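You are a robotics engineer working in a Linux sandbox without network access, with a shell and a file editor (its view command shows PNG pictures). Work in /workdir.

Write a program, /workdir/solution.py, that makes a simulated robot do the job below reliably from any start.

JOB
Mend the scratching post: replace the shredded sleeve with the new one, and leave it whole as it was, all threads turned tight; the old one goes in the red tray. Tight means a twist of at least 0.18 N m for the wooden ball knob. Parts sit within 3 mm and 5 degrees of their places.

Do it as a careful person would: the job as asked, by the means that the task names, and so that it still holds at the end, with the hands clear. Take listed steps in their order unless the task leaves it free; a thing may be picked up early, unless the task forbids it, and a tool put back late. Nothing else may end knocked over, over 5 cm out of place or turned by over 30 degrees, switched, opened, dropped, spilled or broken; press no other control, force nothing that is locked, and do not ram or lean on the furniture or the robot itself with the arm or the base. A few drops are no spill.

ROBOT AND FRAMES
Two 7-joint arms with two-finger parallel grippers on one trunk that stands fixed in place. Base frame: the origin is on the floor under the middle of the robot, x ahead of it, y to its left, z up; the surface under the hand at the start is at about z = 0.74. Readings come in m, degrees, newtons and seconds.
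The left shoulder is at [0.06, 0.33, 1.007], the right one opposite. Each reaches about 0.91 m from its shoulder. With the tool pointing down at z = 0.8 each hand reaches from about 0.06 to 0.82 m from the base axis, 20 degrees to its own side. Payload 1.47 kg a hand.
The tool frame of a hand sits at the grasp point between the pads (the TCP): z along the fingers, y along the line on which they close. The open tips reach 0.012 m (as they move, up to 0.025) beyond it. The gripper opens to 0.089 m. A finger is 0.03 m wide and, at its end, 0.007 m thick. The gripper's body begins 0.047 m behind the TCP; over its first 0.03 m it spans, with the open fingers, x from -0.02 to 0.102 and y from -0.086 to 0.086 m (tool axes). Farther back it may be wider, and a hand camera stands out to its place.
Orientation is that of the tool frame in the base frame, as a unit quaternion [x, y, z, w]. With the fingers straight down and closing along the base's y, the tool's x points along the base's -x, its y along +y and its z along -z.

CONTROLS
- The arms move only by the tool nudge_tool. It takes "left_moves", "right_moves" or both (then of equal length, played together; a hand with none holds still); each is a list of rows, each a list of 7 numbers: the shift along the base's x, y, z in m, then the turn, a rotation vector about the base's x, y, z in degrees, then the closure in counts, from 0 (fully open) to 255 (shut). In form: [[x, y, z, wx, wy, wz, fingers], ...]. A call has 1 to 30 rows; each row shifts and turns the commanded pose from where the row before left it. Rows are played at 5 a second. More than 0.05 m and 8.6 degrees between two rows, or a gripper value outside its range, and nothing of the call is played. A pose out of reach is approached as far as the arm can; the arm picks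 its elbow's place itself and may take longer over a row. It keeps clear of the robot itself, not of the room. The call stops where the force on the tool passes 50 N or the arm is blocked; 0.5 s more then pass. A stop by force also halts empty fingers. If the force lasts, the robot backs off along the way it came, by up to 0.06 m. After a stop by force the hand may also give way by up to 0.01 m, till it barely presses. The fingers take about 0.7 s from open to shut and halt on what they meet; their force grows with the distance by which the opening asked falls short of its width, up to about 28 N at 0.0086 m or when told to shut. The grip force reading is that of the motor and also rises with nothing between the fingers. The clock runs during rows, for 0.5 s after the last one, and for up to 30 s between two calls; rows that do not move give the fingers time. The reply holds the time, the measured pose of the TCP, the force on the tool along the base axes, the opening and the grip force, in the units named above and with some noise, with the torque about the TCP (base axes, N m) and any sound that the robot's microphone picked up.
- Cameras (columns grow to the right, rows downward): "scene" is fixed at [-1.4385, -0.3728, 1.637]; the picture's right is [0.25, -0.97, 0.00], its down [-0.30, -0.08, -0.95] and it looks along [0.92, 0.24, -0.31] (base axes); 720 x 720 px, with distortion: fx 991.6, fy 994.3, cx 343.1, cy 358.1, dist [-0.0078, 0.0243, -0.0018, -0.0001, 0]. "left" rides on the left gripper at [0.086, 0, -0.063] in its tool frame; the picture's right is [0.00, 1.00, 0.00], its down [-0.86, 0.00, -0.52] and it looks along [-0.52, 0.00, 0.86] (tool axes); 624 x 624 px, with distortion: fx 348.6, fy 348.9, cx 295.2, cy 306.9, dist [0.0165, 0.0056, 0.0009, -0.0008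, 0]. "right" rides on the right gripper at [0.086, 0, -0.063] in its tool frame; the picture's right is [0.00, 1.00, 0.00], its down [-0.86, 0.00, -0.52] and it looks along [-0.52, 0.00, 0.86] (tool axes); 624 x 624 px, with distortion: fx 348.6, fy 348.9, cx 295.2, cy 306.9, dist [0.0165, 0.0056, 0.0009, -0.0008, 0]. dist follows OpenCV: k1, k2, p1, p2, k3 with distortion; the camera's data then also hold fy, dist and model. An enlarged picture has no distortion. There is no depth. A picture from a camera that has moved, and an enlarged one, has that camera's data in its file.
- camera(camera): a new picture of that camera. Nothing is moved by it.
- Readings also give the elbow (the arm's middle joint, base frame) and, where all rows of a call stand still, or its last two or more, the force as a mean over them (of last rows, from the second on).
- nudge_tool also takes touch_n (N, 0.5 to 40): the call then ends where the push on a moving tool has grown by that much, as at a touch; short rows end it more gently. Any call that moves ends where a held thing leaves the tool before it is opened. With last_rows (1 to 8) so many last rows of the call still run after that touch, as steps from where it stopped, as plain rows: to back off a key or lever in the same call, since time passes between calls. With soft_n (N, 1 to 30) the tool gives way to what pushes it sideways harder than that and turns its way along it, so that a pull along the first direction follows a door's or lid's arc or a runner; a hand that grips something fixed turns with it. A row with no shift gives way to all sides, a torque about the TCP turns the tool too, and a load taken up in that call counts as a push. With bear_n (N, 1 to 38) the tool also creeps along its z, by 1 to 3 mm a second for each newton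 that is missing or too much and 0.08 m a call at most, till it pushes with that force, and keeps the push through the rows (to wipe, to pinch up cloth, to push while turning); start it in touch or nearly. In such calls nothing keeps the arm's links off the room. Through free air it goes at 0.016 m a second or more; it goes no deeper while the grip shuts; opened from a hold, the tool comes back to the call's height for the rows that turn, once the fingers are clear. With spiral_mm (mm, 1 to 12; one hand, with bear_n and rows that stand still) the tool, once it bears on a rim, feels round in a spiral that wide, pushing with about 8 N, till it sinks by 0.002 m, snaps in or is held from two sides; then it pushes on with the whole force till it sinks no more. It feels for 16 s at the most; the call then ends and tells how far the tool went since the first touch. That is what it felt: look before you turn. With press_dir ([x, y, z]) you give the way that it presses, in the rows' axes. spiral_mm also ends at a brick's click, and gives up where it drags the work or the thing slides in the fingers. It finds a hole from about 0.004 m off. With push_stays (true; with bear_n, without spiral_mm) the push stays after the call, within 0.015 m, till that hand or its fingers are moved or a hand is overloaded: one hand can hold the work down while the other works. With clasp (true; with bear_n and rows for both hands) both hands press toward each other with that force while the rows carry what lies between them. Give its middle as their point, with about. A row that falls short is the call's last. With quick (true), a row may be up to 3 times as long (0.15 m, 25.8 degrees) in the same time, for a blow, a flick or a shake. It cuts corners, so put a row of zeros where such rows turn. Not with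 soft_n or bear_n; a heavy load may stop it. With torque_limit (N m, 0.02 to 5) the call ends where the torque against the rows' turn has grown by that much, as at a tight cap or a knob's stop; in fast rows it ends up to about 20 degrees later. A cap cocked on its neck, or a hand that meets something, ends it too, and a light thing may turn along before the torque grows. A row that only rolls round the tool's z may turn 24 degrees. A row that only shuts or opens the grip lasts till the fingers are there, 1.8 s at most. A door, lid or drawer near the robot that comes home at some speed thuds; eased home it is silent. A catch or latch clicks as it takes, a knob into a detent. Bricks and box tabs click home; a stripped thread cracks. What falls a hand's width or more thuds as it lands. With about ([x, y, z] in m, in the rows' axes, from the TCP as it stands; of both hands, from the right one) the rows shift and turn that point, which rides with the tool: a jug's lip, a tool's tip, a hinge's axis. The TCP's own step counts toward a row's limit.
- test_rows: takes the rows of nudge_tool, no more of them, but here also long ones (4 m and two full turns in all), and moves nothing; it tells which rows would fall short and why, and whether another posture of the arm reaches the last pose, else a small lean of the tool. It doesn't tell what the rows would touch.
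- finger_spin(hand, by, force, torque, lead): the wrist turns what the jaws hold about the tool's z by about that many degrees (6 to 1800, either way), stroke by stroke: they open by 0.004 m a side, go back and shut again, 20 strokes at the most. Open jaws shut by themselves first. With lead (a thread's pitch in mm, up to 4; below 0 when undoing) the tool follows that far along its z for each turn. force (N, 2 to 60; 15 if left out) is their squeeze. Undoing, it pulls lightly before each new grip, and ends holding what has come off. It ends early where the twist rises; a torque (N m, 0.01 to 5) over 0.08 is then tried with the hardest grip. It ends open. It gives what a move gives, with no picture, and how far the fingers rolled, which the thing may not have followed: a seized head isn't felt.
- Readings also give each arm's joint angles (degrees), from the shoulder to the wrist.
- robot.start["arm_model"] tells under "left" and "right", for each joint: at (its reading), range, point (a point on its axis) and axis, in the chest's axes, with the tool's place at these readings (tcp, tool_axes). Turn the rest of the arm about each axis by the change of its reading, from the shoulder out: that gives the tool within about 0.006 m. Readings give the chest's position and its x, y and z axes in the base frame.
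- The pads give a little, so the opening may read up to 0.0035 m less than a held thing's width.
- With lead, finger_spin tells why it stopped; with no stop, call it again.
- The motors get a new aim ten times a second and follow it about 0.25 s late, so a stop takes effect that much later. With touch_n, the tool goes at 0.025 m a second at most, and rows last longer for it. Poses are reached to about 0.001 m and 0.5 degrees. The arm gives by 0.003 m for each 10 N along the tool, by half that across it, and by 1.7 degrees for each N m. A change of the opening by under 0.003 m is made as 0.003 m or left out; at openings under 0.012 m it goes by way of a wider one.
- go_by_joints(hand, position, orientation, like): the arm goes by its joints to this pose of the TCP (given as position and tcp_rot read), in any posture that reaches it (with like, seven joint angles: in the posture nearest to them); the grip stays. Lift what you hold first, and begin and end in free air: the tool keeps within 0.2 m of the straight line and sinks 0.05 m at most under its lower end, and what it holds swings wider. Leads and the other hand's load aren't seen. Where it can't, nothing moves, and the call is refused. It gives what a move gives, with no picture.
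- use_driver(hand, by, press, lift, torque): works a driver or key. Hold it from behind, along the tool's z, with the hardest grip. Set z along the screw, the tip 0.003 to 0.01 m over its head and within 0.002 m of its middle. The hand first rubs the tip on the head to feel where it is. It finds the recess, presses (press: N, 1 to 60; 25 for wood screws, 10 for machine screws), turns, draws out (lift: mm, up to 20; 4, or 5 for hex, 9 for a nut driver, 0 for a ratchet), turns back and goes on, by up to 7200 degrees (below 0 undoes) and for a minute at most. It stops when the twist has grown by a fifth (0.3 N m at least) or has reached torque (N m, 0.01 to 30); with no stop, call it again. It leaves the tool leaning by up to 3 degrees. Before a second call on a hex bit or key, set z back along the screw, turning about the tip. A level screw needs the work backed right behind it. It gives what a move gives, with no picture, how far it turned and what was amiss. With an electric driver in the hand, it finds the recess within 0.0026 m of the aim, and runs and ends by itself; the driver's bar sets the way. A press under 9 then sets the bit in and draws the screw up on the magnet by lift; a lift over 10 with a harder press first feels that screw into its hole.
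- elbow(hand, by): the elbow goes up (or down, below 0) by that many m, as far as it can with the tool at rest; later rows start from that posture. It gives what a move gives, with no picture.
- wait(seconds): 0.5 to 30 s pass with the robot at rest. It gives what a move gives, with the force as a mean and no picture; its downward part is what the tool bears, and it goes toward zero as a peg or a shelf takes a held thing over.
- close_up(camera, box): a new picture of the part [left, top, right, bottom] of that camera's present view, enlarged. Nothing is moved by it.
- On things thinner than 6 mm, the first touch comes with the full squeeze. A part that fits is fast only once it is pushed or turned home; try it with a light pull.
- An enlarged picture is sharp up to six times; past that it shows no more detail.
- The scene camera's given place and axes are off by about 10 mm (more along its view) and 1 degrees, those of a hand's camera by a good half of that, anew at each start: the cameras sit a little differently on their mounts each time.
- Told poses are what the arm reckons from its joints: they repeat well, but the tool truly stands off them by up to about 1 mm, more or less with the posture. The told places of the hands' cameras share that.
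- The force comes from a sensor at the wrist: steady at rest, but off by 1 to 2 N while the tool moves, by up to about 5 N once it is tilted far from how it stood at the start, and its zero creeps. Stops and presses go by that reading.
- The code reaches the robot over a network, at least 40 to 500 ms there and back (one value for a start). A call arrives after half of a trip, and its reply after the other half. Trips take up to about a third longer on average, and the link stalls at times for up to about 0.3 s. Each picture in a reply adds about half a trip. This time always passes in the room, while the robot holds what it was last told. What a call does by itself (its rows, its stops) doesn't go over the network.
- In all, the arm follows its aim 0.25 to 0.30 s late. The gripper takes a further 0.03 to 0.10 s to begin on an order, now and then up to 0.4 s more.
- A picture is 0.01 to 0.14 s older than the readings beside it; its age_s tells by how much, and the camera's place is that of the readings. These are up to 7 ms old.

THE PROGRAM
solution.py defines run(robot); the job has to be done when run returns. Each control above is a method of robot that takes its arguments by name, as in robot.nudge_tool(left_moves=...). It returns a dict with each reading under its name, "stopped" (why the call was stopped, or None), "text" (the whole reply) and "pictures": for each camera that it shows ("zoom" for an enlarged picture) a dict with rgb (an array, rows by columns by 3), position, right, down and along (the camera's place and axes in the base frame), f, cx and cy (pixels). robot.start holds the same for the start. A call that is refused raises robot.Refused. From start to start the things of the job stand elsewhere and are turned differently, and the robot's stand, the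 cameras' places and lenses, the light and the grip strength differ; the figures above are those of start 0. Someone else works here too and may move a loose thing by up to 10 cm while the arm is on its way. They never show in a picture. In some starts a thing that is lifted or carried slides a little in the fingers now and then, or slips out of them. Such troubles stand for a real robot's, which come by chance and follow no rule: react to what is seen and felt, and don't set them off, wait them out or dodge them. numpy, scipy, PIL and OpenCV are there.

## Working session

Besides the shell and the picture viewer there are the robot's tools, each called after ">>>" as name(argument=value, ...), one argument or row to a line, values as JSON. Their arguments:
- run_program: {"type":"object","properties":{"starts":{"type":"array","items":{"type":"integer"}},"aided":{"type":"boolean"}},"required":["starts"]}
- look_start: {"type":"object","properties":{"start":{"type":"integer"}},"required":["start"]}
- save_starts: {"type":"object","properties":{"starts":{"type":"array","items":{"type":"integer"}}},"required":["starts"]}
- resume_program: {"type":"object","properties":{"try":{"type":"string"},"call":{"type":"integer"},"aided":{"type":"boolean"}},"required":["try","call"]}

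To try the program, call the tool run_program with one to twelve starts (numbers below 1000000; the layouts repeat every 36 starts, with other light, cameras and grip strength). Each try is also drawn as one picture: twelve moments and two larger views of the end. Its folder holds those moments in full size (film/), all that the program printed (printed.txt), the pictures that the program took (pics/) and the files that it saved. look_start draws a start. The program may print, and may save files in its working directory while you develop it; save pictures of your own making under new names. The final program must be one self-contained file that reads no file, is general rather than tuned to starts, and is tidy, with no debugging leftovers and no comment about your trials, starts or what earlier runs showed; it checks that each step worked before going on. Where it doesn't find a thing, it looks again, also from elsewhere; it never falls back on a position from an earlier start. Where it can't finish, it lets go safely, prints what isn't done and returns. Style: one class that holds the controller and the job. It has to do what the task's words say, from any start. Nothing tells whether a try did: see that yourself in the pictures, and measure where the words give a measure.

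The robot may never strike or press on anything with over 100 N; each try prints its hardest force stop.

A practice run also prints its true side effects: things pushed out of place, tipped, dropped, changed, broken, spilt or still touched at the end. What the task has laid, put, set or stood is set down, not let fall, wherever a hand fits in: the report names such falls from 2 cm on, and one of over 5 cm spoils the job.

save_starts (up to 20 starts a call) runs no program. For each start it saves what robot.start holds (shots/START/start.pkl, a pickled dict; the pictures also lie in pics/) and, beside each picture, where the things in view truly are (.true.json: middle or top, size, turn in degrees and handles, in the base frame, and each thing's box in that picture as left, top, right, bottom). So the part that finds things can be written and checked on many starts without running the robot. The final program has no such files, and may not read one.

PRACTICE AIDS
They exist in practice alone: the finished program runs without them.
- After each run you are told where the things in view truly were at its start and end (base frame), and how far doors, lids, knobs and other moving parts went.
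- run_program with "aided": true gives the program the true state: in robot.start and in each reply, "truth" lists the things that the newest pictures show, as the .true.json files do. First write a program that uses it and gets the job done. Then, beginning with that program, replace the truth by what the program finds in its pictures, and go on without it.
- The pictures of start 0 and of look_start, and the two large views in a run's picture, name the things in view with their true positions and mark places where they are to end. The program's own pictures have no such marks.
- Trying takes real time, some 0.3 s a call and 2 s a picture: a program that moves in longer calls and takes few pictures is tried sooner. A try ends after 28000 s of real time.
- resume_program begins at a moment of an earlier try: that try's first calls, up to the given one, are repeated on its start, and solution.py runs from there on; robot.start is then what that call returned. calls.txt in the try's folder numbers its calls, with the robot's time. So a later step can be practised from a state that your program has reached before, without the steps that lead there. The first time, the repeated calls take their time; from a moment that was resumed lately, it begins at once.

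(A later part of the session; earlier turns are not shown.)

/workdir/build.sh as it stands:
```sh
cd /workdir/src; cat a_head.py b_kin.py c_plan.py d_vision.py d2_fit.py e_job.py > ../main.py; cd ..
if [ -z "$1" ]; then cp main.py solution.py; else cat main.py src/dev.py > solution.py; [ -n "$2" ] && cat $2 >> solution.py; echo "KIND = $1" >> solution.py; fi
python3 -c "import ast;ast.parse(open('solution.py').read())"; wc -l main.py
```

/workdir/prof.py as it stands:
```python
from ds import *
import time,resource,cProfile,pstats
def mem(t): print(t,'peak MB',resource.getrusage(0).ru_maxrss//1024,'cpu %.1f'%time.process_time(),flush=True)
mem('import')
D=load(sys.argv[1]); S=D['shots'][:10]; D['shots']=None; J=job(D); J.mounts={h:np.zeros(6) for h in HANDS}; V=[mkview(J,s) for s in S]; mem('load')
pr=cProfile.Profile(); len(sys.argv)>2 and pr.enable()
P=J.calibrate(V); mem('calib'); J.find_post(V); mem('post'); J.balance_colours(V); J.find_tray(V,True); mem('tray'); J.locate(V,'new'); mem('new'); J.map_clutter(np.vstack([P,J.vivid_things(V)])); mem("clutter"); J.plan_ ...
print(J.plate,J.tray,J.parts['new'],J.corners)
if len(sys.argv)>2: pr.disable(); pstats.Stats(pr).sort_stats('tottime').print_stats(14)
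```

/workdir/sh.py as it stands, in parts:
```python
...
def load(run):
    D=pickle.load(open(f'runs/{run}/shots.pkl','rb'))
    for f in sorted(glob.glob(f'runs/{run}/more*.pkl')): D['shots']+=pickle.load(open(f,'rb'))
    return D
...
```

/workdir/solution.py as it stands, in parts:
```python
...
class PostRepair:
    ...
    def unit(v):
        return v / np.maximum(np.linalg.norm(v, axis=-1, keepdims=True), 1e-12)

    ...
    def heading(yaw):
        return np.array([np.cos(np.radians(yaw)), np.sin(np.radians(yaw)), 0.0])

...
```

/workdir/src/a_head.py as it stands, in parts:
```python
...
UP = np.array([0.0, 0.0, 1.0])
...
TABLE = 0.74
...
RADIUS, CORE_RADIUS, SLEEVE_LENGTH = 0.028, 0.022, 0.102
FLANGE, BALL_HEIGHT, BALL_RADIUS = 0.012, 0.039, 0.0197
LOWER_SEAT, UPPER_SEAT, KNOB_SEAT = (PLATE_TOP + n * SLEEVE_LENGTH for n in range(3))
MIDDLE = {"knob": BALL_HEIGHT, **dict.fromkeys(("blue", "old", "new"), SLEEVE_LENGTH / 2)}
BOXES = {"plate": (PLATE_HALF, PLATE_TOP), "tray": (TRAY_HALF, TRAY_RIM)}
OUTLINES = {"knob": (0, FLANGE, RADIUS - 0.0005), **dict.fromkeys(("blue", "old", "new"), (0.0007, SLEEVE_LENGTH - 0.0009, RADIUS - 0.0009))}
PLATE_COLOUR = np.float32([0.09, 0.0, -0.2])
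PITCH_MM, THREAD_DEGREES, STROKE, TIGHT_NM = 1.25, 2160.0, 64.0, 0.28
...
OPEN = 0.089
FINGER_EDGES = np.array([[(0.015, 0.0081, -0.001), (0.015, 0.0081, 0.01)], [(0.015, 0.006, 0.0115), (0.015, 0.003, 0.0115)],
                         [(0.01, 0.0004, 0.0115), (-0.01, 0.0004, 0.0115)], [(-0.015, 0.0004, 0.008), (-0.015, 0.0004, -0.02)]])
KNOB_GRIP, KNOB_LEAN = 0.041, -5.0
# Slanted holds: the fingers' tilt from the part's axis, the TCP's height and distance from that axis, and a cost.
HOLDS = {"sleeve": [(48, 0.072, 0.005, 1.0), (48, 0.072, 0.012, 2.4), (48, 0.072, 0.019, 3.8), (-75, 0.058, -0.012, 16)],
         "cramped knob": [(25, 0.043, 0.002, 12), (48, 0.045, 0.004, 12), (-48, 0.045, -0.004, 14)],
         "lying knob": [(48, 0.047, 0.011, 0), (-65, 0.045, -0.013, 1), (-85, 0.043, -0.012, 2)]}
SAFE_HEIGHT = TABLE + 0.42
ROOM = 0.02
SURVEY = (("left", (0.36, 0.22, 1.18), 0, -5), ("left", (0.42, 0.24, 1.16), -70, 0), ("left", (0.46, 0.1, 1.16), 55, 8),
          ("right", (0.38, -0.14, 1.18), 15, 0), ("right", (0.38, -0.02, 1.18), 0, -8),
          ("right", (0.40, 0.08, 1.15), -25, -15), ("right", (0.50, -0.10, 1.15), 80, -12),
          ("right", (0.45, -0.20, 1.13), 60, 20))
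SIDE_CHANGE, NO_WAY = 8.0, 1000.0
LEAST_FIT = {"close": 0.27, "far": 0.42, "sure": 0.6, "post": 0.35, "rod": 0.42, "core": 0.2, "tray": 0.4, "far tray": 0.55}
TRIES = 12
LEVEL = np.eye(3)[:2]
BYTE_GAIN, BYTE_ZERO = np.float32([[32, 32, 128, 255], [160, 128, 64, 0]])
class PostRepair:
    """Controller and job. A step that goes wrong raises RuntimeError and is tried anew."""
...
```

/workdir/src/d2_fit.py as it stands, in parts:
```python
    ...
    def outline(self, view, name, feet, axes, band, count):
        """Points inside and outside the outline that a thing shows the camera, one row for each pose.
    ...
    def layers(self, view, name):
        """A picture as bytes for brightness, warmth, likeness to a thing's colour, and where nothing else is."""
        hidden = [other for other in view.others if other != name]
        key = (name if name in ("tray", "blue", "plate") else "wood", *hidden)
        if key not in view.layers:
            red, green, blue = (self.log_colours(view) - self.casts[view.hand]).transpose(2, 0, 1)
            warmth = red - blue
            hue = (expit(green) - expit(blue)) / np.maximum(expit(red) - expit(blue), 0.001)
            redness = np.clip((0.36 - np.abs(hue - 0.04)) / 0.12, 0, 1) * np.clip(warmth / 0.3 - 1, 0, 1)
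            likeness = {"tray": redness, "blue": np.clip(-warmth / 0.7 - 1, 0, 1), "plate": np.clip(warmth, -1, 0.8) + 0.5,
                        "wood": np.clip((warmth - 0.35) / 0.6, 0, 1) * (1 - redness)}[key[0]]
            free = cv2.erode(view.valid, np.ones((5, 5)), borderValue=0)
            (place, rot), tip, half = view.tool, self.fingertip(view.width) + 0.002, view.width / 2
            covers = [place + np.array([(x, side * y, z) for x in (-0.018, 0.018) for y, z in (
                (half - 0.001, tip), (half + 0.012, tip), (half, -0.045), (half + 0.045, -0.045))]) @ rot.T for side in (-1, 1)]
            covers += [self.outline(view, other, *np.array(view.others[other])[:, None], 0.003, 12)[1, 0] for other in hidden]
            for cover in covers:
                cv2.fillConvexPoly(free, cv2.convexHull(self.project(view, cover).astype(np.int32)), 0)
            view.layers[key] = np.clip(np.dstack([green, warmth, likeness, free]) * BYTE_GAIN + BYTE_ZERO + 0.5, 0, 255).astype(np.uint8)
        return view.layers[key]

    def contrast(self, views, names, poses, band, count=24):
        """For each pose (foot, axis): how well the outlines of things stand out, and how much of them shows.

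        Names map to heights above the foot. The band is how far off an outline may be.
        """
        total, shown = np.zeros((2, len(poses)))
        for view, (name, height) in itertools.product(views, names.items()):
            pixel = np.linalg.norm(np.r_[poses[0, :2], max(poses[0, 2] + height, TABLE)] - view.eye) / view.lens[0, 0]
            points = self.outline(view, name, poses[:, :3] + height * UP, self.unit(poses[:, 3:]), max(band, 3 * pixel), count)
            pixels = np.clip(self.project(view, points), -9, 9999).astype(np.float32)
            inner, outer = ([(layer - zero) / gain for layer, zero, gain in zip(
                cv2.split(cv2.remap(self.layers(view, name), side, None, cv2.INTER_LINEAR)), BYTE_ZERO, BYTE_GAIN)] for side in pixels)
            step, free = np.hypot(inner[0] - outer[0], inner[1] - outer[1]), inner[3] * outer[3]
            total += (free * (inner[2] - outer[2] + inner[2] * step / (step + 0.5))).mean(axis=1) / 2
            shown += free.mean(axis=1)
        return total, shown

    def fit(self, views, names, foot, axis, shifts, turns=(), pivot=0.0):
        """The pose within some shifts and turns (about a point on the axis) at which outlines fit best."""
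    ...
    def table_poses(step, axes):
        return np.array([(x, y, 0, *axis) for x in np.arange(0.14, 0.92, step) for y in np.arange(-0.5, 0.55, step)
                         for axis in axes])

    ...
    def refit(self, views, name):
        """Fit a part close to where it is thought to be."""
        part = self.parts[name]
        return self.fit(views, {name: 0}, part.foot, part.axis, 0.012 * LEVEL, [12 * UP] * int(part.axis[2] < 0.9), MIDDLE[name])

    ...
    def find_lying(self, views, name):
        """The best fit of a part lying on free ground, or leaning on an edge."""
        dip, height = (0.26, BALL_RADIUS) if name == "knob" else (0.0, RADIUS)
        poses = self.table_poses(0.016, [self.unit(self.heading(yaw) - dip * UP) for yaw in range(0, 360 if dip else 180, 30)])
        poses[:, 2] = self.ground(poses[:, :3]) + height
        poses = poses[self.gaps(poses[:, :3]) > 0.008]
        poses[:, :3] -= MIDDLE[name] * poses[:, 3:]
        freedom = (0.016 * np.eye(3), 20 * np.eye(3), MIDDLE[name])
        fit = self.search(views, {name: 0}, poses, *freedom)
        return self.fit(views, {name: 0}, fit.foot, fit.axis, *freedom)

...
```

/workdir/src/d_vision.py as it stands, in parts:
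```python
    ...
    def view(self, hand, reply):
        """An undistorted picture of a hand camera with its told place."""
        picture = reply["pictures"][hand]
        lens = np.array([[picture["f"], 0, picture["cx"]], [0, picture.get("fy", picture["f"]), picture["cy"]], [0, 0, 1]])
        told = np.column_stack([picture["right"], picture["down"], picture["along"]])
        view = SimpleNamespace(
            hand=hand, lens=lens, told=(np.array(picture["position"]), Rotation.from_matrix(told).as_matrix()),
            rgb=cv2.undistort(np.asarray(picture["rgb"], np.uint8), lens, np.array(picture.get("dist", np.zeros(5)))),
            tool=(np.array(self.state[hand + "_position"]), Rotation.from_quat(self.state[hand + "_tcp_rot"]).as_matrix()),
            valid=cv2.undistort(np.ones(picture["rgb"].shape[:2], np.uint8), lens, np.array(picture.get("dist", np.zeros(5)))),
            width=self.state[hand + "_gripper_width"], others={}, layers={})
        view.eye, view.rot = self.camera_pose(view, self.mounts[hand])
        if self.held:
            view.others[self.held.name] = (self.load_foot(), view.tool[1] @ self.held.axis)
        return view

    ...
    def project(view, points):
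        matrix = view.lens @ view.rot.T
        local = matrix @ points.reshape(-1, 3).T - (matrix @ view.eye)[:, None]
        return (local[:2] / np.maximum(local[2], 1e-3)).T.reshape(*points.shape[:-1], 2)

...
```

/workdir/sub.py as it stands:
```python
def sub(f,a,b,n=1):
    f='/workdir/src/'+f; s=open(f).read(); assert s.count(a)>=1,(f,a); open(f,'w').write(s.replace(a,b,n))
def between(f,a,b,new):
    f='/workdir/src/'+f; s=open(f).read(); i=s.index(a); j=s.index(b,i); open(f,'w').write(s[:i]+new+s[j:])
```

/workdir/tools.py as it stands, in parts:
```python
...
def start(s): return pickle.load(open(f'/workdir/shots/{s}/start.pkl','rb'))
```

```bash
cd /workdir && cp -r src src_bak3 && python3 - <<'E'
from sub import *
sub('a_head.py','''OUTLINES = {"knob": (0, FLANGE, RADIUS - 0.0005), **dict.fromkeys(("blue", "old", "new"), (0.0007, SLEEVE_LENGTH - 0.0009, RADIUS - 0.0009))}''',
'''OUTLINES = {"knob": (0, FLANGE, RADIUS - 0.0005),
            **dict.fromkeys(SLEEVES, (0.0007, SLEEVE_LENGTH - 0.0009, RADIUS - 0.0009))}''')
sub('a_head.py','''MIDDLE = {"knob": BALL_HEIGHT, **dict.fromkeys(("blue", "old", "new"), SLEEVE_LENGTH / 2)}''',
'''SLEEVES = ("blue", "old", "new")
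MIDDLE = {"knob": BALL_HEIGHT, **dict.fromkeys(SLEEVES, SLEEVE_LENGTH / 2)}''')
between('a_head.py','FINGER_EDGES =','KNOB_GRIP,','''FINGER_EDGES = np.array([[(0.015, 0.0081, -0.001), (0.015, 0.0081, 0.01)],
                         [(0.015, 0.006, 0.0115), (0.015, 0.003, 0.0115)],
                         [(0.01, 0.0004, 0.0115), (-0.01, 0.0004, 0.0115)],
                         [(-0.015, 0.0004, 0.008), (-0.015, 0.0004, -0.02)]])
''')
sub('a_head.py','''SAFE_HEIGHT = TABLE + 0.42
ROOM = 0.02
SURVEY =''','''
# Planning: a height above everything on the table, the gap to keep, costs, and how many setbacks are borne.
SAFE_HEIGHT = TABLE + 0.42
ROOM = 0.02
SIDE_CHANGE, NO_WAY = 8.0, 1000.0
TRIES = 12

# Seeing: spots to look from (hand, place, yaw, tilt), and how well an outline has to fit to be believed.
SURVEY =''')
sub('a_head.py''''''','''60, 20))
SIDE_CHANGE, NO_WAY = 8.0, 1000.0
''','''60, 20))
''')
sub('a_head.py','''"far tray": 0.55}
TRIES = 12
''','''"far tray": 0.55}
''')
between('d_vision.py','        view = SimpleNamespace(\n            hand=hand','        view.eye, view.rot','''        rgb, distortion = np.asarray(picture["rgb"], np.uint8), np.array(picture.get("dist", np.zeros(5)))
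        view = SimpleNamespace(
            hand=hand, lens=lens, told=(np.array(picture["position"]), Rotation.from_matrix(told).as_matrix()),
            rgb=cv2.undistort(rgb, lens, distortion), valid=cv2.undistort(np.ones_like(rgb[..., 0]), lens, distortion),
            tool=(np.array(self.state[hand + "_position"]), Rotation.from_quat(self.state[hand + "_tcp_rot"]).as_matrix()),
            width=self.state[hand + "_gripper_width"], others={}, layers={})
''')
between('d2_fit.py','            covers = [place','        return view.layers[key]','''            finger = ((half - 0.001, tip), (half + 0.012, tip), (half, -0.045), (half + 0.045, -0.045))
            covers = [place + np.array([(x, side * y, z) for x in (-0.018, 0.018) for y, z in finger]) @ rot.T
                      for side in (-1, 1)]
            covers += [self.outline(view, other, *np.array(view.others[other])[:, None], 0.003, 12)[1, 0]
                       for other in hidden]
            for cover in covers:
                cv2.fillConvexPoly(free, cv2.convexHull(self.project(view, cover).astype(np.int32)), 0)
            scaled = np.dstack([green, warmth, likeness, free]) * BYTE_GAIN + BYTE_ZERO
            view.layers[key] = np.clip(scaled + 0.5, 0, 255).astype(np.uint8)
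''')
between('d2_fit.py','            points = self.outline(view, name, poses[:, :3]','            step, free =','''            feet, axes = poses[:, :3] + height * UP, self.unit(poses[:, 3:])
            points = self.outline(view, name, feet, axes, max(band, 3 * pixel), count)
            pixels = np.clip(self.project(view, points), -9, 9999).astype(np.float32)
            samples = (cv2.split(cv2.remap(self.layers(view, name), side, None, cv2.INTER_LINEAR)) for side in pixels)
            inner, outer = ([(layer - zero) / gain for layer, zero, gain in zip(sample, BYTE_ZERO, BYTE_GAIN)]
                            for sample in samples)
''')
sub('d2_fit.py','''        return self.fit(views, {name: 0}, part.foot, part.axis, 0.012 * LEVEL, [12 * UP] * int(part.axis[2] < 0.9), MIDDLE[name])''',
'''        turns = [12 * UP] if part.axis[2] < 0.9 else []
        return self.fit(views, {name: 0}, part.foot, part.axis, 0.012 * LEVEL, turns, MIDDLE[name])''')
sub('d2_fit.py','''        poses = self.table_poses(0.016, [self.unit(self.heading(yaw) - dip * UP) for yaw in range(0, 360 if dip else 180, 30)])
''','''        axes = [self.unit(self.heading(yaw) - dip * UP) for yaw in range(0, 360 if dip else 180, 30)]
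        poses = self.table_poses(0.016, axes)
''')
E
bash build.sh; sed -n 1,70p solution.py; awk 'length>125' solution.py; python3 prof.py 029_start117 | tail -2; python3 - <<'E'
import solution,pickle
from types import SimpleNamespace as NS
J=solution.PostRepair(NS(start=pickle.load(open('shots/0/start.pkl','rb')),Refused=KeyError)); v=J.start_views[0]; print(v.valid.shape,v.valid.dtype,v.valid.mean(),J.layers(v,'old').shape)
E
```

```text
1278 main.py
"""Mend the scratching post: swap the shredded sleeve for the new one and screw the knob tight.

The hand cameras are calibrated from a survey of the table. Every part is then found by fitting its
outline in the pictures, right before it is gripped and again while it is held. The arm nearer to the
post works the knob; the right arm moves the sleeves with a slanted grip that passes by the rod.
Lengths are in m, angles in degrees, joint vectors in radians. A pose is (position, rotation matrix).
"""
import itertools
from contextlib import suppress
from types import SimpleNamespace

import cv2
import numpy as np
from scipy.ndimage import map_coordinates
from scipy.optimize import least_squares
from scipy.spatial import KDTree
from scipy.spatial.transform import Rotation
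from scipy.special import expit

UP = np.array([0.0, 0.0, 1.0])
HANDS = ("left", "right")

# The work. A part is placed by its foot (the middle of its bottom face) and its axis.
TABLE = 0.74
PLATE_TOP, PLATE_HALF = TABLE + 0.024, np.array([0.11, 0.11])
TRAY_FLOOR, TRAY_RIM, TRAY_HALF = TABLE + 0.004, TABLE + 0.025, np.array([0.06, 0.08])
ROD_RADIUS, ROD_CHAMFER, ROD_TOP, STUD_TOP = 0.011, 0.005, TABLE + 0.225, TABLE + 0.242
RADIUS, CORE_RADIUS, SLEEVE_LENGTH = 0.028, 0.022, 0.102
FLANGE, BALL_HEIGHT, BALL_RADIUS = 0.012, 0.039, 0.0197
LOWER_SEAT, UPPER_SEAT, KNOB_SEAT = (PLATE_TOP + n * SLEEVE_LENGTH for n in range(3))
SLEEVES = ("blue", "old", "new")
MIDDLE = {"knob": BALL_HEIGHT, **dict.fromkeys(SLEEVES, SLEEVE_LENGTH / 2)}
BOXES = {"plate": (PLATE_HALF, PLATE_TOP), "tray": (TRAY_HALF, TRAY_RIM)}
OUTLINES = {"knob": (0, FLANGE, RADIUS - 0.0005),
            **dict.fromkeys(SLEEVES, (0.0007, SLEEVE_LENGTH - 0.0009, RADIUS - 0.0009))}
PLATE_COLOUR = np.float32([0.09, 0.0, -0.2])
PITCH_MM, THREAD_DEGREES, STROKE, TIGHT_NM = 1.25, 2160.0, 64.0, 0.28
LABELS = {"knob": "the knob", "blue": "the blue sleeve", "old": "the shredded sleeve", "new": "the new sleeve"}
PLAN = (("knob", "corner"), ("blue", "corner"), ("old", "tray"), ("new", "rod"), ("blue", "rod"), ("knob", "rod"))

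# The hands.
OPEN = 0.089
FINGER_EDGES = np.array([[(0.015, 0.0081, -0.001), (0.015, 0.0081, 0.01)],
                         [(0.015, 0.006, 0.0115), (0.015, 0.003, 0.0115)],
                         [(0.01, 0.0004, 0.0115), (-0.01, 0.0004, 0.0115)],
                         [(-0.015, 0.0004, 0.008), (-0.015, 0.0004, -0.02)]])
KNOB_GRIP, KNOB_LEAN = 0.041, -5.0
# Slanted holds: the fingers' tilt from the part's axis, the TCP's height and distance from that axis, and a cost.
HOLDS = {"sleeve": [(48, 0.072, 0.005, 1.0), (48, 0.072, 0.012, 2.4), (48, 0.072, 0.019, 3.8), (-75, 0.058, -0.012, 16)],
         "cramped knob": [(25, 0.043, 0.002, 12), (48, 0.045, 0.004, 12), (-48, 0.045, -0.004, 14)],
         "lying knob": [(48, 0.047, 0.011, 0), (-65, 0.045, -0.013, 1), (-85, 0.043, -0.012, 2)]}

# Planning: a height above everything on the table, the gap to keep, costs, and how many setbacks are borne.
SAFE_HEIGHT = TABLE + 0.42
ROOM = 0.02
SIDE_CHANGE, NO_WAY = 8.0, 1000.0
TRIES = 12

# Seeing: spots to look from (hand, place, yaw, tilt), and how well an outline has to fit to be believed.
SURVEY = (("left", (0.36, 0.22, 1.18), 0, -5), ("left", (0.42, 0.24, 1.16), -70, 0), ("left", (0.46, 0.1, 1.16), 55, 8),
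          ("right", (0.38, -0.14, 1.18), 15, 0), ("right", (0.38, -0.02, 1.18), 0, -8),
          ("right", (0.40, 0.08, 1.15), -25, -15), ("right", (0.50, -0.10, 1.15), 80, -12),
          ("right", (0.45, -0.20, 1.13), 60, 20))
LEAST_FIT = {"close": 0.27, "far": 0.42, "sure": 0.6, "post": 0.35, "rod": 0.42, "core": 0.2, "tray": 0.4, "far tray": 0.55}
LEVEL = np.eye(3)[:2]
BYTE_GAIN, BYTE_ZERO = np.float32([[32, 32, 128, 255], [160, 128, 64, 0]])


class PostRepair:
    """Controller and job. A step that goes wrong raises RuntimeError and is tried anew."""
plan peak MB 215 cpu 19.0
namespace(middle=array([0.655, 0.14 , 0.   ]), yaw=np.float64(18.0)) namespace(middle=array([0.391, 0.161, 0.   ]), yaw=np.float64(21.66361800349084)) namespace(foot=array([ 0.386, -0.037,  0.74 ]), axis=array([0., 0., 1.]), quality=np.float64(0.7551292578379313)) {'knob': 2, 'blue': 3}
(624, 624) uint8 0.9560168063773833 (624, 624, 4)
```

>>> run_program(
  starts=[1000,1001,1002,1003,1004,1005,1006,1007,1008,1009],
)

```text
start 1000: the program ran to its end; ended at 722 s after 242 calls; force stops 0; side effects: none; picture: runs/042_start1000/film.png
truly, at the start (base frame, m): scratching post base middle [0.591, -0.155, 0.861], turned -45.0 degrees; new sleeve middle [0.315, -0.218, 0.791], turned 95.0 degrees; blue sleeve middle [0.591, -0.155, 0.917], turned -45.0 degrees; wooden ball knob middle [0.591, -0.155, 0.997], turned -45.0 degrees; shredded sleeve middle [0.591, -0.155, 0.815], turned -45.0 degrees; post scrap top [0.424, -0.004, 0.744], turned -26.0 degrees
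truly, at the end (base frame, m): scratching post base middle [0.591, -0.155, 0.861], turned -45.0 degrees; new sleeve middle [0.591, -0.155, 0.815], turned 55.0 degrees; blue sleeve middle [0.59, -0.155, 0.917], turned -29.0 degrees; wooden ball knob middle [0.591, -0.155, 0.997], turned -103.0 degrees; shredded sleeve middle [0.422, -0.006, 0.795], turned -146.0 degrees; post scrap top [0.424, -0.004, 0.744], turned -26.0 degrees
The post is mended.

start 1001: the program ran to its end; ended at 807 s after 224 calls; force stops 0; side effects: none; picture: runs/042_start1001/film.png
truly, at the start (base frame, m): scratching post base middle [0.583, 0.042, 0.861], turned -20.0 degrees; new sleeve middle [0.363, -0.064, 0.791], turned 162.0 degrees; blue sleeve middle [0.583, 0.042, 0.917], turned -20.0 degrees; wooden ball knob middle [0.583, 0.042, 0.997], turned -20.0 degrees; shredded sleeve middle [0.583, 0.042, 0.815], turned -20.0 degrees; post scrap top [0.349, 0.093, 0.744], turned -14.0 degrees; red tray middle [0.349, 0.093, 0.752], turned -14.0 degrees; leaflet middle [0.597, 0.336, 0.873], turned -27.0 degrees
truly, at the end (base frame, m): scratching post base middle [0.583, 0.042, 0.861], turned -20.0 degrees; new sleeve middle [0.584, 0.042, 0.815], turned 152.0 degrees; blue sleeve middle [0.584, 0.043, 0.917], turned -20.0 degrees; wooden ball knob middle [0.583, 0.042, 0.997], turned -68.0 degrees; shredded sleeve middle [0.351, 0.094, 0.795], turned 0.0 degrees; post scrap top [0.349, 0.093, 0.744], turned -14.0 degrees
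The post is mended.

start 1002: the program ran to its end; ended at 749 s after 238 calls; force stops 0; side effects: none; picture: runs/042_start1002/film.png
truly, at the start (base frame, m): scratching post base middle [0.624, 0.015, 0.861], turned -41.0 degrees; new sleeve middle [0.355, -0.033, 0.791], turned 63.0 degrees; blue sleeve middle [0.624, 0.015, 0.917], turned -41.0 degrees; wooden ball knob middle [0.624, 0.015, 0.997], turned -41.0 degrees; shredded sleeve middle [0.624, 0.015, 0.815], turned -41.0 degrees; post scrap top [0.46, 0.166, 0.744], turned -38.0 degrees; red tray middle [0.46, 0.166, 0.752], turned -38.0 degrees
truly, at the end (base frame, m): scratching post base middle [0.624, 0.016, 0.861], turned -41.0 degrees; new sleeve middle [0.625, 0.015, 0.815], turned 63.0 degrees; blue sleeve middle [0.623, 0.015, 0.917], turned -41.0 degrees; wooden ball knob middle [0.624, 0.016, 0.997], turned -82.0 degrees; shredded sleeve middle [0.456, 0.166, 0.795], turned -21.0 degrees; post scrap top [0.46, 0.166, 0.744], turned -38.0 degrees
The post is mended.

start 1003: the program ran to its end; ended at 716 s after 220 calls; force stops 0; side effects: none; picture: runs/042_start1003/film.png
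truly, at the start (base frame, m): scratching post base middle [0.664, -0.06, 0.861], turned 8.0 degrees; new sleeve middle [0.366, -0.131, 0.791], turned -98.0 degrees; blue sleeve middle [0.664, -0.06, 0.917], turned 8.0 degrees; wooden ball knob middle [0.664, -0.06, 0.997], turned 8.0 degrees; shredded sleeve middle [0.664, -0.06, 0.815], turned 8.0 degrees; post scrap top [0.428, 0.018, 0.744], turned -16.0 degrees
truly, at the end (base frame, m): scratching post base middle [0.664, -0.06, 0.861], turned 7.0 degrees; new sleeve middle [0.664, -0.06, 0.815], turned -99.0 degrees; blue sleeve middle [0.664, -0.061, 0.917], turned 7.0 degrees; wooden ball knob middle [0.664, -0.06, 0.997], turned -33.0 degrees; shredded sleeve middle [0.426, 0.019, 0.795], turned 27.0 degrees; post scrap top [0.428, 0.018, 0.744], turned -16.0 degrees
The post is mended.

start 1004: the program ran to its end; ended at 874 s after 284 calls; force stops 0; side effects: none; picture: runs/042_start1004/film.png
truly, at the start (base frame, m): scratching post base middle [0.596, 0.008, 0.861], turned -24.0 degrees; new sleeve middle [0.326, -0.001, 0.791], turned -122.0 degrees; blue sleeve middle [0.596, 0.008, 0.917], turned -24.0 degrees; wooden ball knob middle [0.596, 0.008, 0.997], turned -24.0 degrees; shredded sleeve middle [0.596, 0.008, 0.815], turned -24.0 degrees; post scrap top [0.426, 0.149, 0.744], turned -39.0 degrees
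truly, at the end (base frame, m): scratching post base middle [0.596, 0.007, 0.861], turned -24.0 degrees; new sleeve middle [0.597, 0.007, 0.815], turned -117.0 degrees; blue sleeve middle [0.596, 0.009, 0.917], turned -24.0 degrees; wooden ball knob middle [0.596, 0.007, 0.997], turned -63.0 degrees; shredded sleeve middle [0.426, 0.148, 0.795], turned 6.0 degrees; post scrap top [0.426, 0.149, 0.744], turned -39.0 degrees
Setback: the new sleeve slipped out of the fingers.
The post is mended.

start 1005: the program ran to its end; ended at 753 s after 229 calls; force stops 0; side effects: none; picture: runs/042_start1005/film.png
truly, at the start (base frame, m): scratching post base middle [0.627, -0.1, 0.861], turned -23.0 degrees; new sleeve middle [0.389, -0.205, 0.791], turned -163.0 degrees; blue sleeve middle [0.627, -0.1, 0.917], turned -23.0 degrees; wooden ball knob middle [0.627, -0.1, 0.997], turned -23.0 degrees; shredded sleeve middle [0.627, -0.1, 0.815], turned -23.0 degrees; post scrap top [0.419, -0.037, 0.744], turned -22.0 degrees
truly, at the end (base frame, m): scratching post base middle [0.627, -0.1, 0.861], turned -23.0 degrees; new sleeve middle [0.627, -0.098, 0.815], turned 167.0 degrees; blue sleeve middle [0.628, -0.1, 0.917], turned -22.0 degrees; wooden ball knob middle [0.627, -0.1, 0.997], turned -75.0 degrees; shredded sleeve middle [0.421, -0.04, 0.795], turned 26.0 degrees; post scrap top [0.419, -0.037, 0.744], turned -22.0 degrees
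The post is mended.

start 1006: the program ran to its end; ended at 774 s after 229 calls; force stops 0; side effects: none; picture: runs/042_start1006/film.png
truly, at the start (base frame, m): scratching post base middle [0.597, -0.059, 0.861], turned -29.0 degrees; new sleeve middle [0.38, -0.045, 0.791], turned -56.0 degrees; blue sleeve middle [0.597, -0.059, 0.917], turned -29.0 degrees; wooden ball knob middle [0.597, -0.059, 0.997], turned -29.0 degrees; shredded sleeve middle [0.597, -0.059, 0.815], turned -29.0 degrees; post scrap top [0.468, 0.169, 0.744], turned -21.0 degrees
truly, at the end (base frame, m): scratching post base middle [0.598, -0.061, 0.861], turned -28.0 degrees; new sleeve middle [0.599, -0.062, 0.815], turned -66.0 degrees; blue sleeve middle [0.598, -0.062, 0.917], turned -25.0 degrees; wooden ball knob middle [0.598, -0.061, 0.997], turned -81.0 degrees; shredded sleeve middle [0.466, 0.168, 0.795], turned -6.0 degrees; post scrap top [0.468, 0.169, 0.744], turned -21.0 degrees
The post is mended.

start 1007: the program ran to its end; ended at 757 s after 236 calls; force stops 0; side effects: none; picture: runs/042_start1007/film.png
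truly, at the start (base frame, m): scratching post base middle [0.587, -0.11, 0.861], turned -20.0 degrees; new sleeve middle [0.305, -0.157, 0.791], turned -164.0 degrees; blue sleeve middle [0.587, -0.11, 0.917], turned -20.0 degrees; wooden ball knob middle [0.587, -0.11, 0.997], turned -20.0 degrees; shredded sleeve middle [0.587, -0.11, 0.815], turned -20.0 degrees; post scrap top [0.387, -0.021, 0.744], turned -19.0 degrees
truly, at the end (base frame, m): scratching post base middle [0.587, -0.11, 0.861], turned -20.0 degrees; new sleeve middle [0.585, -0.11, 0.815], turned 146.0 degrees; blue sleeve middle [0.587, -0.11, 0.917], turned -30.0 degrees; wooden ball knob middle [0.587, -0.11, 0.997], turned -70.0 degrees; shredded sleeve middle [0.387, -0.021, 0.795], turned 0.0 degrees; post scrap top [0.387, -0.021, 0.744], turned -19.0 degrees
The post is mended.

start 1008: the program ran to its end; ended at 788 s after 231 calls; force stops 0; side effects: none; picture: runs/042_start1008/film.png
truly, at the start (base frame, m): scratching post base middle [0.573, 0.133, 0.861], turned -6.0 degrees; new sleeve middle [0.402, -0.024, 0.791], turned -179.0 degrees; blue sleeve middle [0.573, 0.133, 0.917], turned -6.0 degrees; wooden ball knob middle [0.573, 0.133, 0.997], turned -6.0 degrees; shredded sleeve middle [0.573, 0.133, 0.815], turned -6.0 degrees; post scrap top [0.349, 0.131, 0.744], turned 4.0 degrees; red tray middle [0.349, 0.131, 0.752], turned 4.0 degrees
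truly, at the end (base frame, m): scratching post base middle [0.572, 0.132, 0.861], turned -6.0 degrees; new sleeve middle [0.573, 0.132, 0.815], turned 171.0 degrees; blue sleeve middle [0.572, 0.132, 0.917], turned -6.0 degrees; wooden ball knob middle [0.572, 0.132, 0.997], turned -67.0 degrees; shredded sleeve middle [0.348, 0.129, 0.795], turned 24.0 degrees; post scrap top [0.349, 0.131, 0.744], turned 4.0 degrees
The post is mended.

start 1009: the program ran to its end; ended at 751 s after 229 calls; force stops 0; side effects: none; picture: runs/042_start1009/film.png
truly, at the start (base frame, m): scratching post base middle [0.588, 0.066, 0.861], turned 7.0 degrees; new sleeve middle [0.455, -0.133, 0.791], turned -16.0 degrees; blue sleeve middle [0.588, 0.066, 0.917], turned 7.0 degrees; wooden ball knob middle [0.588, 0.066, 0.997], turned 7.0 degrees; shredded sleeve middle [0.588, 0.066, 0.815], turned 7.0 degrees; post scrap top [0.357, 0.149, 0.744], turned -13.0 degrees
truly, at the end (base frame, m): scratching post base middle [0.587, 0.067, 0.861], turned 7.0 degrees; new sleeve middle [0.587, 0.067, 0.815], turned -7.0 degrees; blue sleeve middle [0.588, 0.067, 0.917], turned 37.0 degrees; wooden ball knob middle [0.587, 0.067, 0.997], turned -41.0 degrees; shredded sleeve middle [0.358, 0.148, 0.795], turned -3.0 degrees; post scrap top [0.357, 0.149, 0.744], turned -13.0 degrees
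The post is mended.
```

View /workdir/runs/042_start1004/film.png

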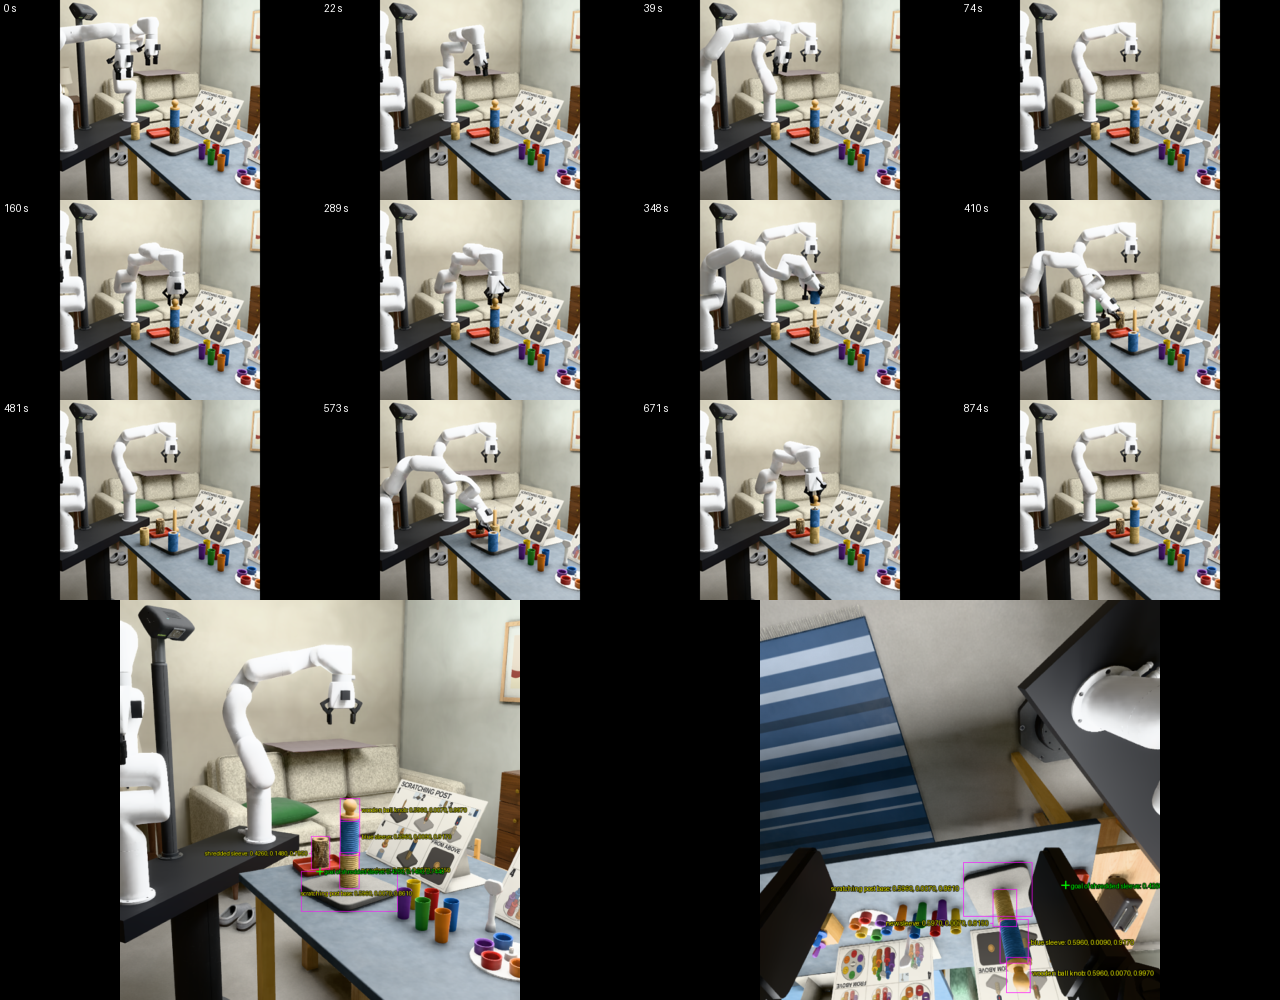

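View /workdir/runs/042_start1009/film.png

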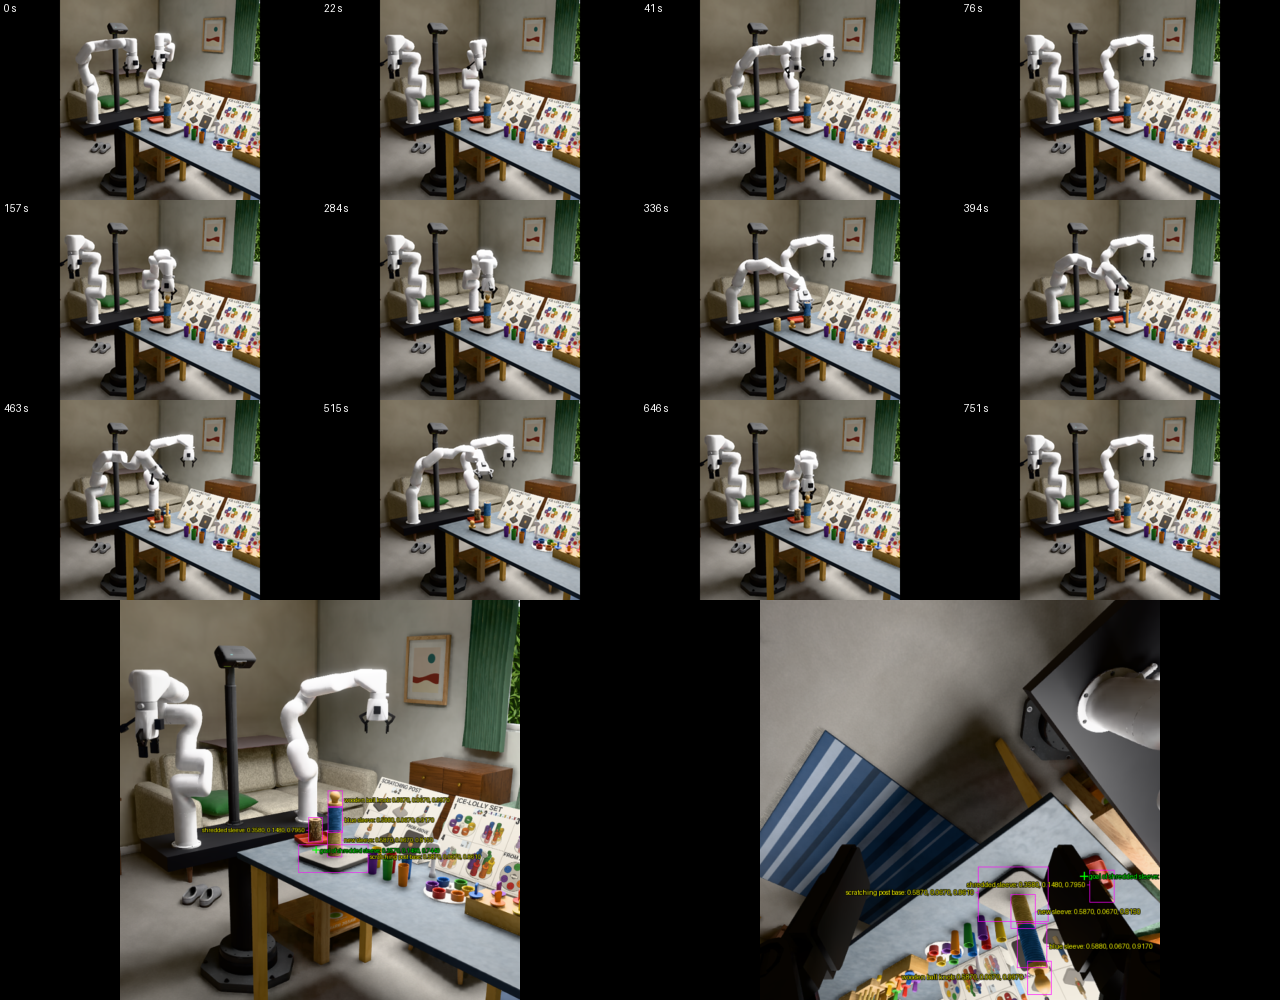

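```bash
cd /workdir && cp solution.py final_042.py && sed -n '/PUT blue rod/,/PICK knob/p' runs/039_start145/log.txt | tail -6 | cut -c1-130; T=$(sed -n '/PUT blue rod/,/PICK knob/p' runs/039_start145/log.txt | grep "stopped" | tail -1 | awk '{print $1}'); grep " $T s" runs/039_start145/calls.txt; cat > solution.py <<'E'
import numpy as np
from scipy.spatial.transform import Rotation
def run(robot):
    s=robot.start
    def go(rows,**k):
        nonlocal s
        s=robot.nudge_tool(right_moves=rows,**k)
    about=lambda:[0.589-s["right_position"][0],0.067-s["right_position"][1],0]
    for _ in range(3):
        go([[0,0,0,0,0,0,255]]*2); go([[0,0,0,0,0,4,255]]*5,about=about()); go([[0,0,0,0,0,0,0]]*2); go([[0,0,0,0,0,-4,0]]*5,about=about())
    z=Rotation.from_quat(s["right_tcp_rot"]).as_matrix()[:,2]
    go([[*map(float,-0.015*z),0,0,0,0]]*6)
E
```

```text
   534.4 r nudge_9 {'touch_n': 4} p[0.5824, 0.0681, 0.9391] F[-0.1, 2.0, 0.1] w0.0559 q[53, 28, -5, 96, -58, 52, -74] stopped in r
   536.0 r nudge_2  p[0.582, 0.0672, 0.9388] F[-0.9, 1.9, -0.3] w0.0888 q[53, 28, -5, 96, -59, 52, -74]  
   538.1 r nudge_6  p[0.5294, 0.0872, 0.987] F[-1.1, 2.1, -0.5] w0.0888 q[58, 22, -2, 97, -56, 61, -76]  
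   539.3 r nudge_2  p[0.5302, 0.0856, 0.9859] F[-0.9, 2.4, -0.2] w0.0888 q[57, 22, -2, 97, -56, 60, -76]  
   V recheck #37 blue moved 1.4 err [0.1 -0.8 0.0] tilt 0.0/0 blue:0.87
PICK knob
172 534.4 s nudge_tool
```

>>> resume_program(
  try="039_start145",
  call=172,
  aided=true,
)

```text
start 145: the program ran to its end; ended at 557 s after 13 calls; force stops 0; side effects: none; picture: runs/043_start145/film.png
truly, at the start (base frame, m): scratching post base middle [0.588, 0.066, 0.861], turned 7.0 degrees; new sleeve middle [0.455, -0.133, 0.791], turned -16.0 degrees; blue sleeve middle [0.588, 0.066, 0.917], turned 7.0 degrees; wooden ball knob middle [0.588, 0.066, 0.997], turned 7.0 degrees; shredded sleeve middle [0.588, 0.066, 0.815], turned 7.0 degrees; post scrap top [0.357, 0.149, 0.744], turned -13.0 degrees
truly, at the end (base frame, m): scratching post base middle [0.588, 0.067, 0.861], turned 7.0 degrees; new sleeve middle [0.587, 0.068, 0.815], turned -6.0 degrees; blue sleeve middle [0.589, 0.066, 0.917], turned 97.0 degrees; wooden ball knob middle [0.517, -0.028, 0.793], turned 4.0 degrees; shredded sleeve middle [0.357, 0.146, 0.795], turned -4.0 degrees; post scrap top [0.357, 0.149, 0.744], turned -13.0 degrees; red tray middle [0.357, 0.149, 0.752], turned -13.0 degrees; yellow lolly mould middle [0.743, 0.153, 0.779], turned 2.0 degrees; purple lolly mould middle [0.784, 0.093, 0.779], turned 2.0 degrees; leaflet middle [0.623, 0.413, 0.873], turned -5.0 degrees; red lolly mould middle [0.819, 0.156, 0.779], turned 2.0 degrees; green lolly mould middle [0.859, 0.096, 0.779], turned 2.0 degrees; blue lolly mould middle [0.895, 0.159, 0.779], turned 2.0 degrees
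```

```bash
cd /workdir && bash build.sh && cmp solution.py final_042.py && echo same
```

```text
1278 main.py
same
```

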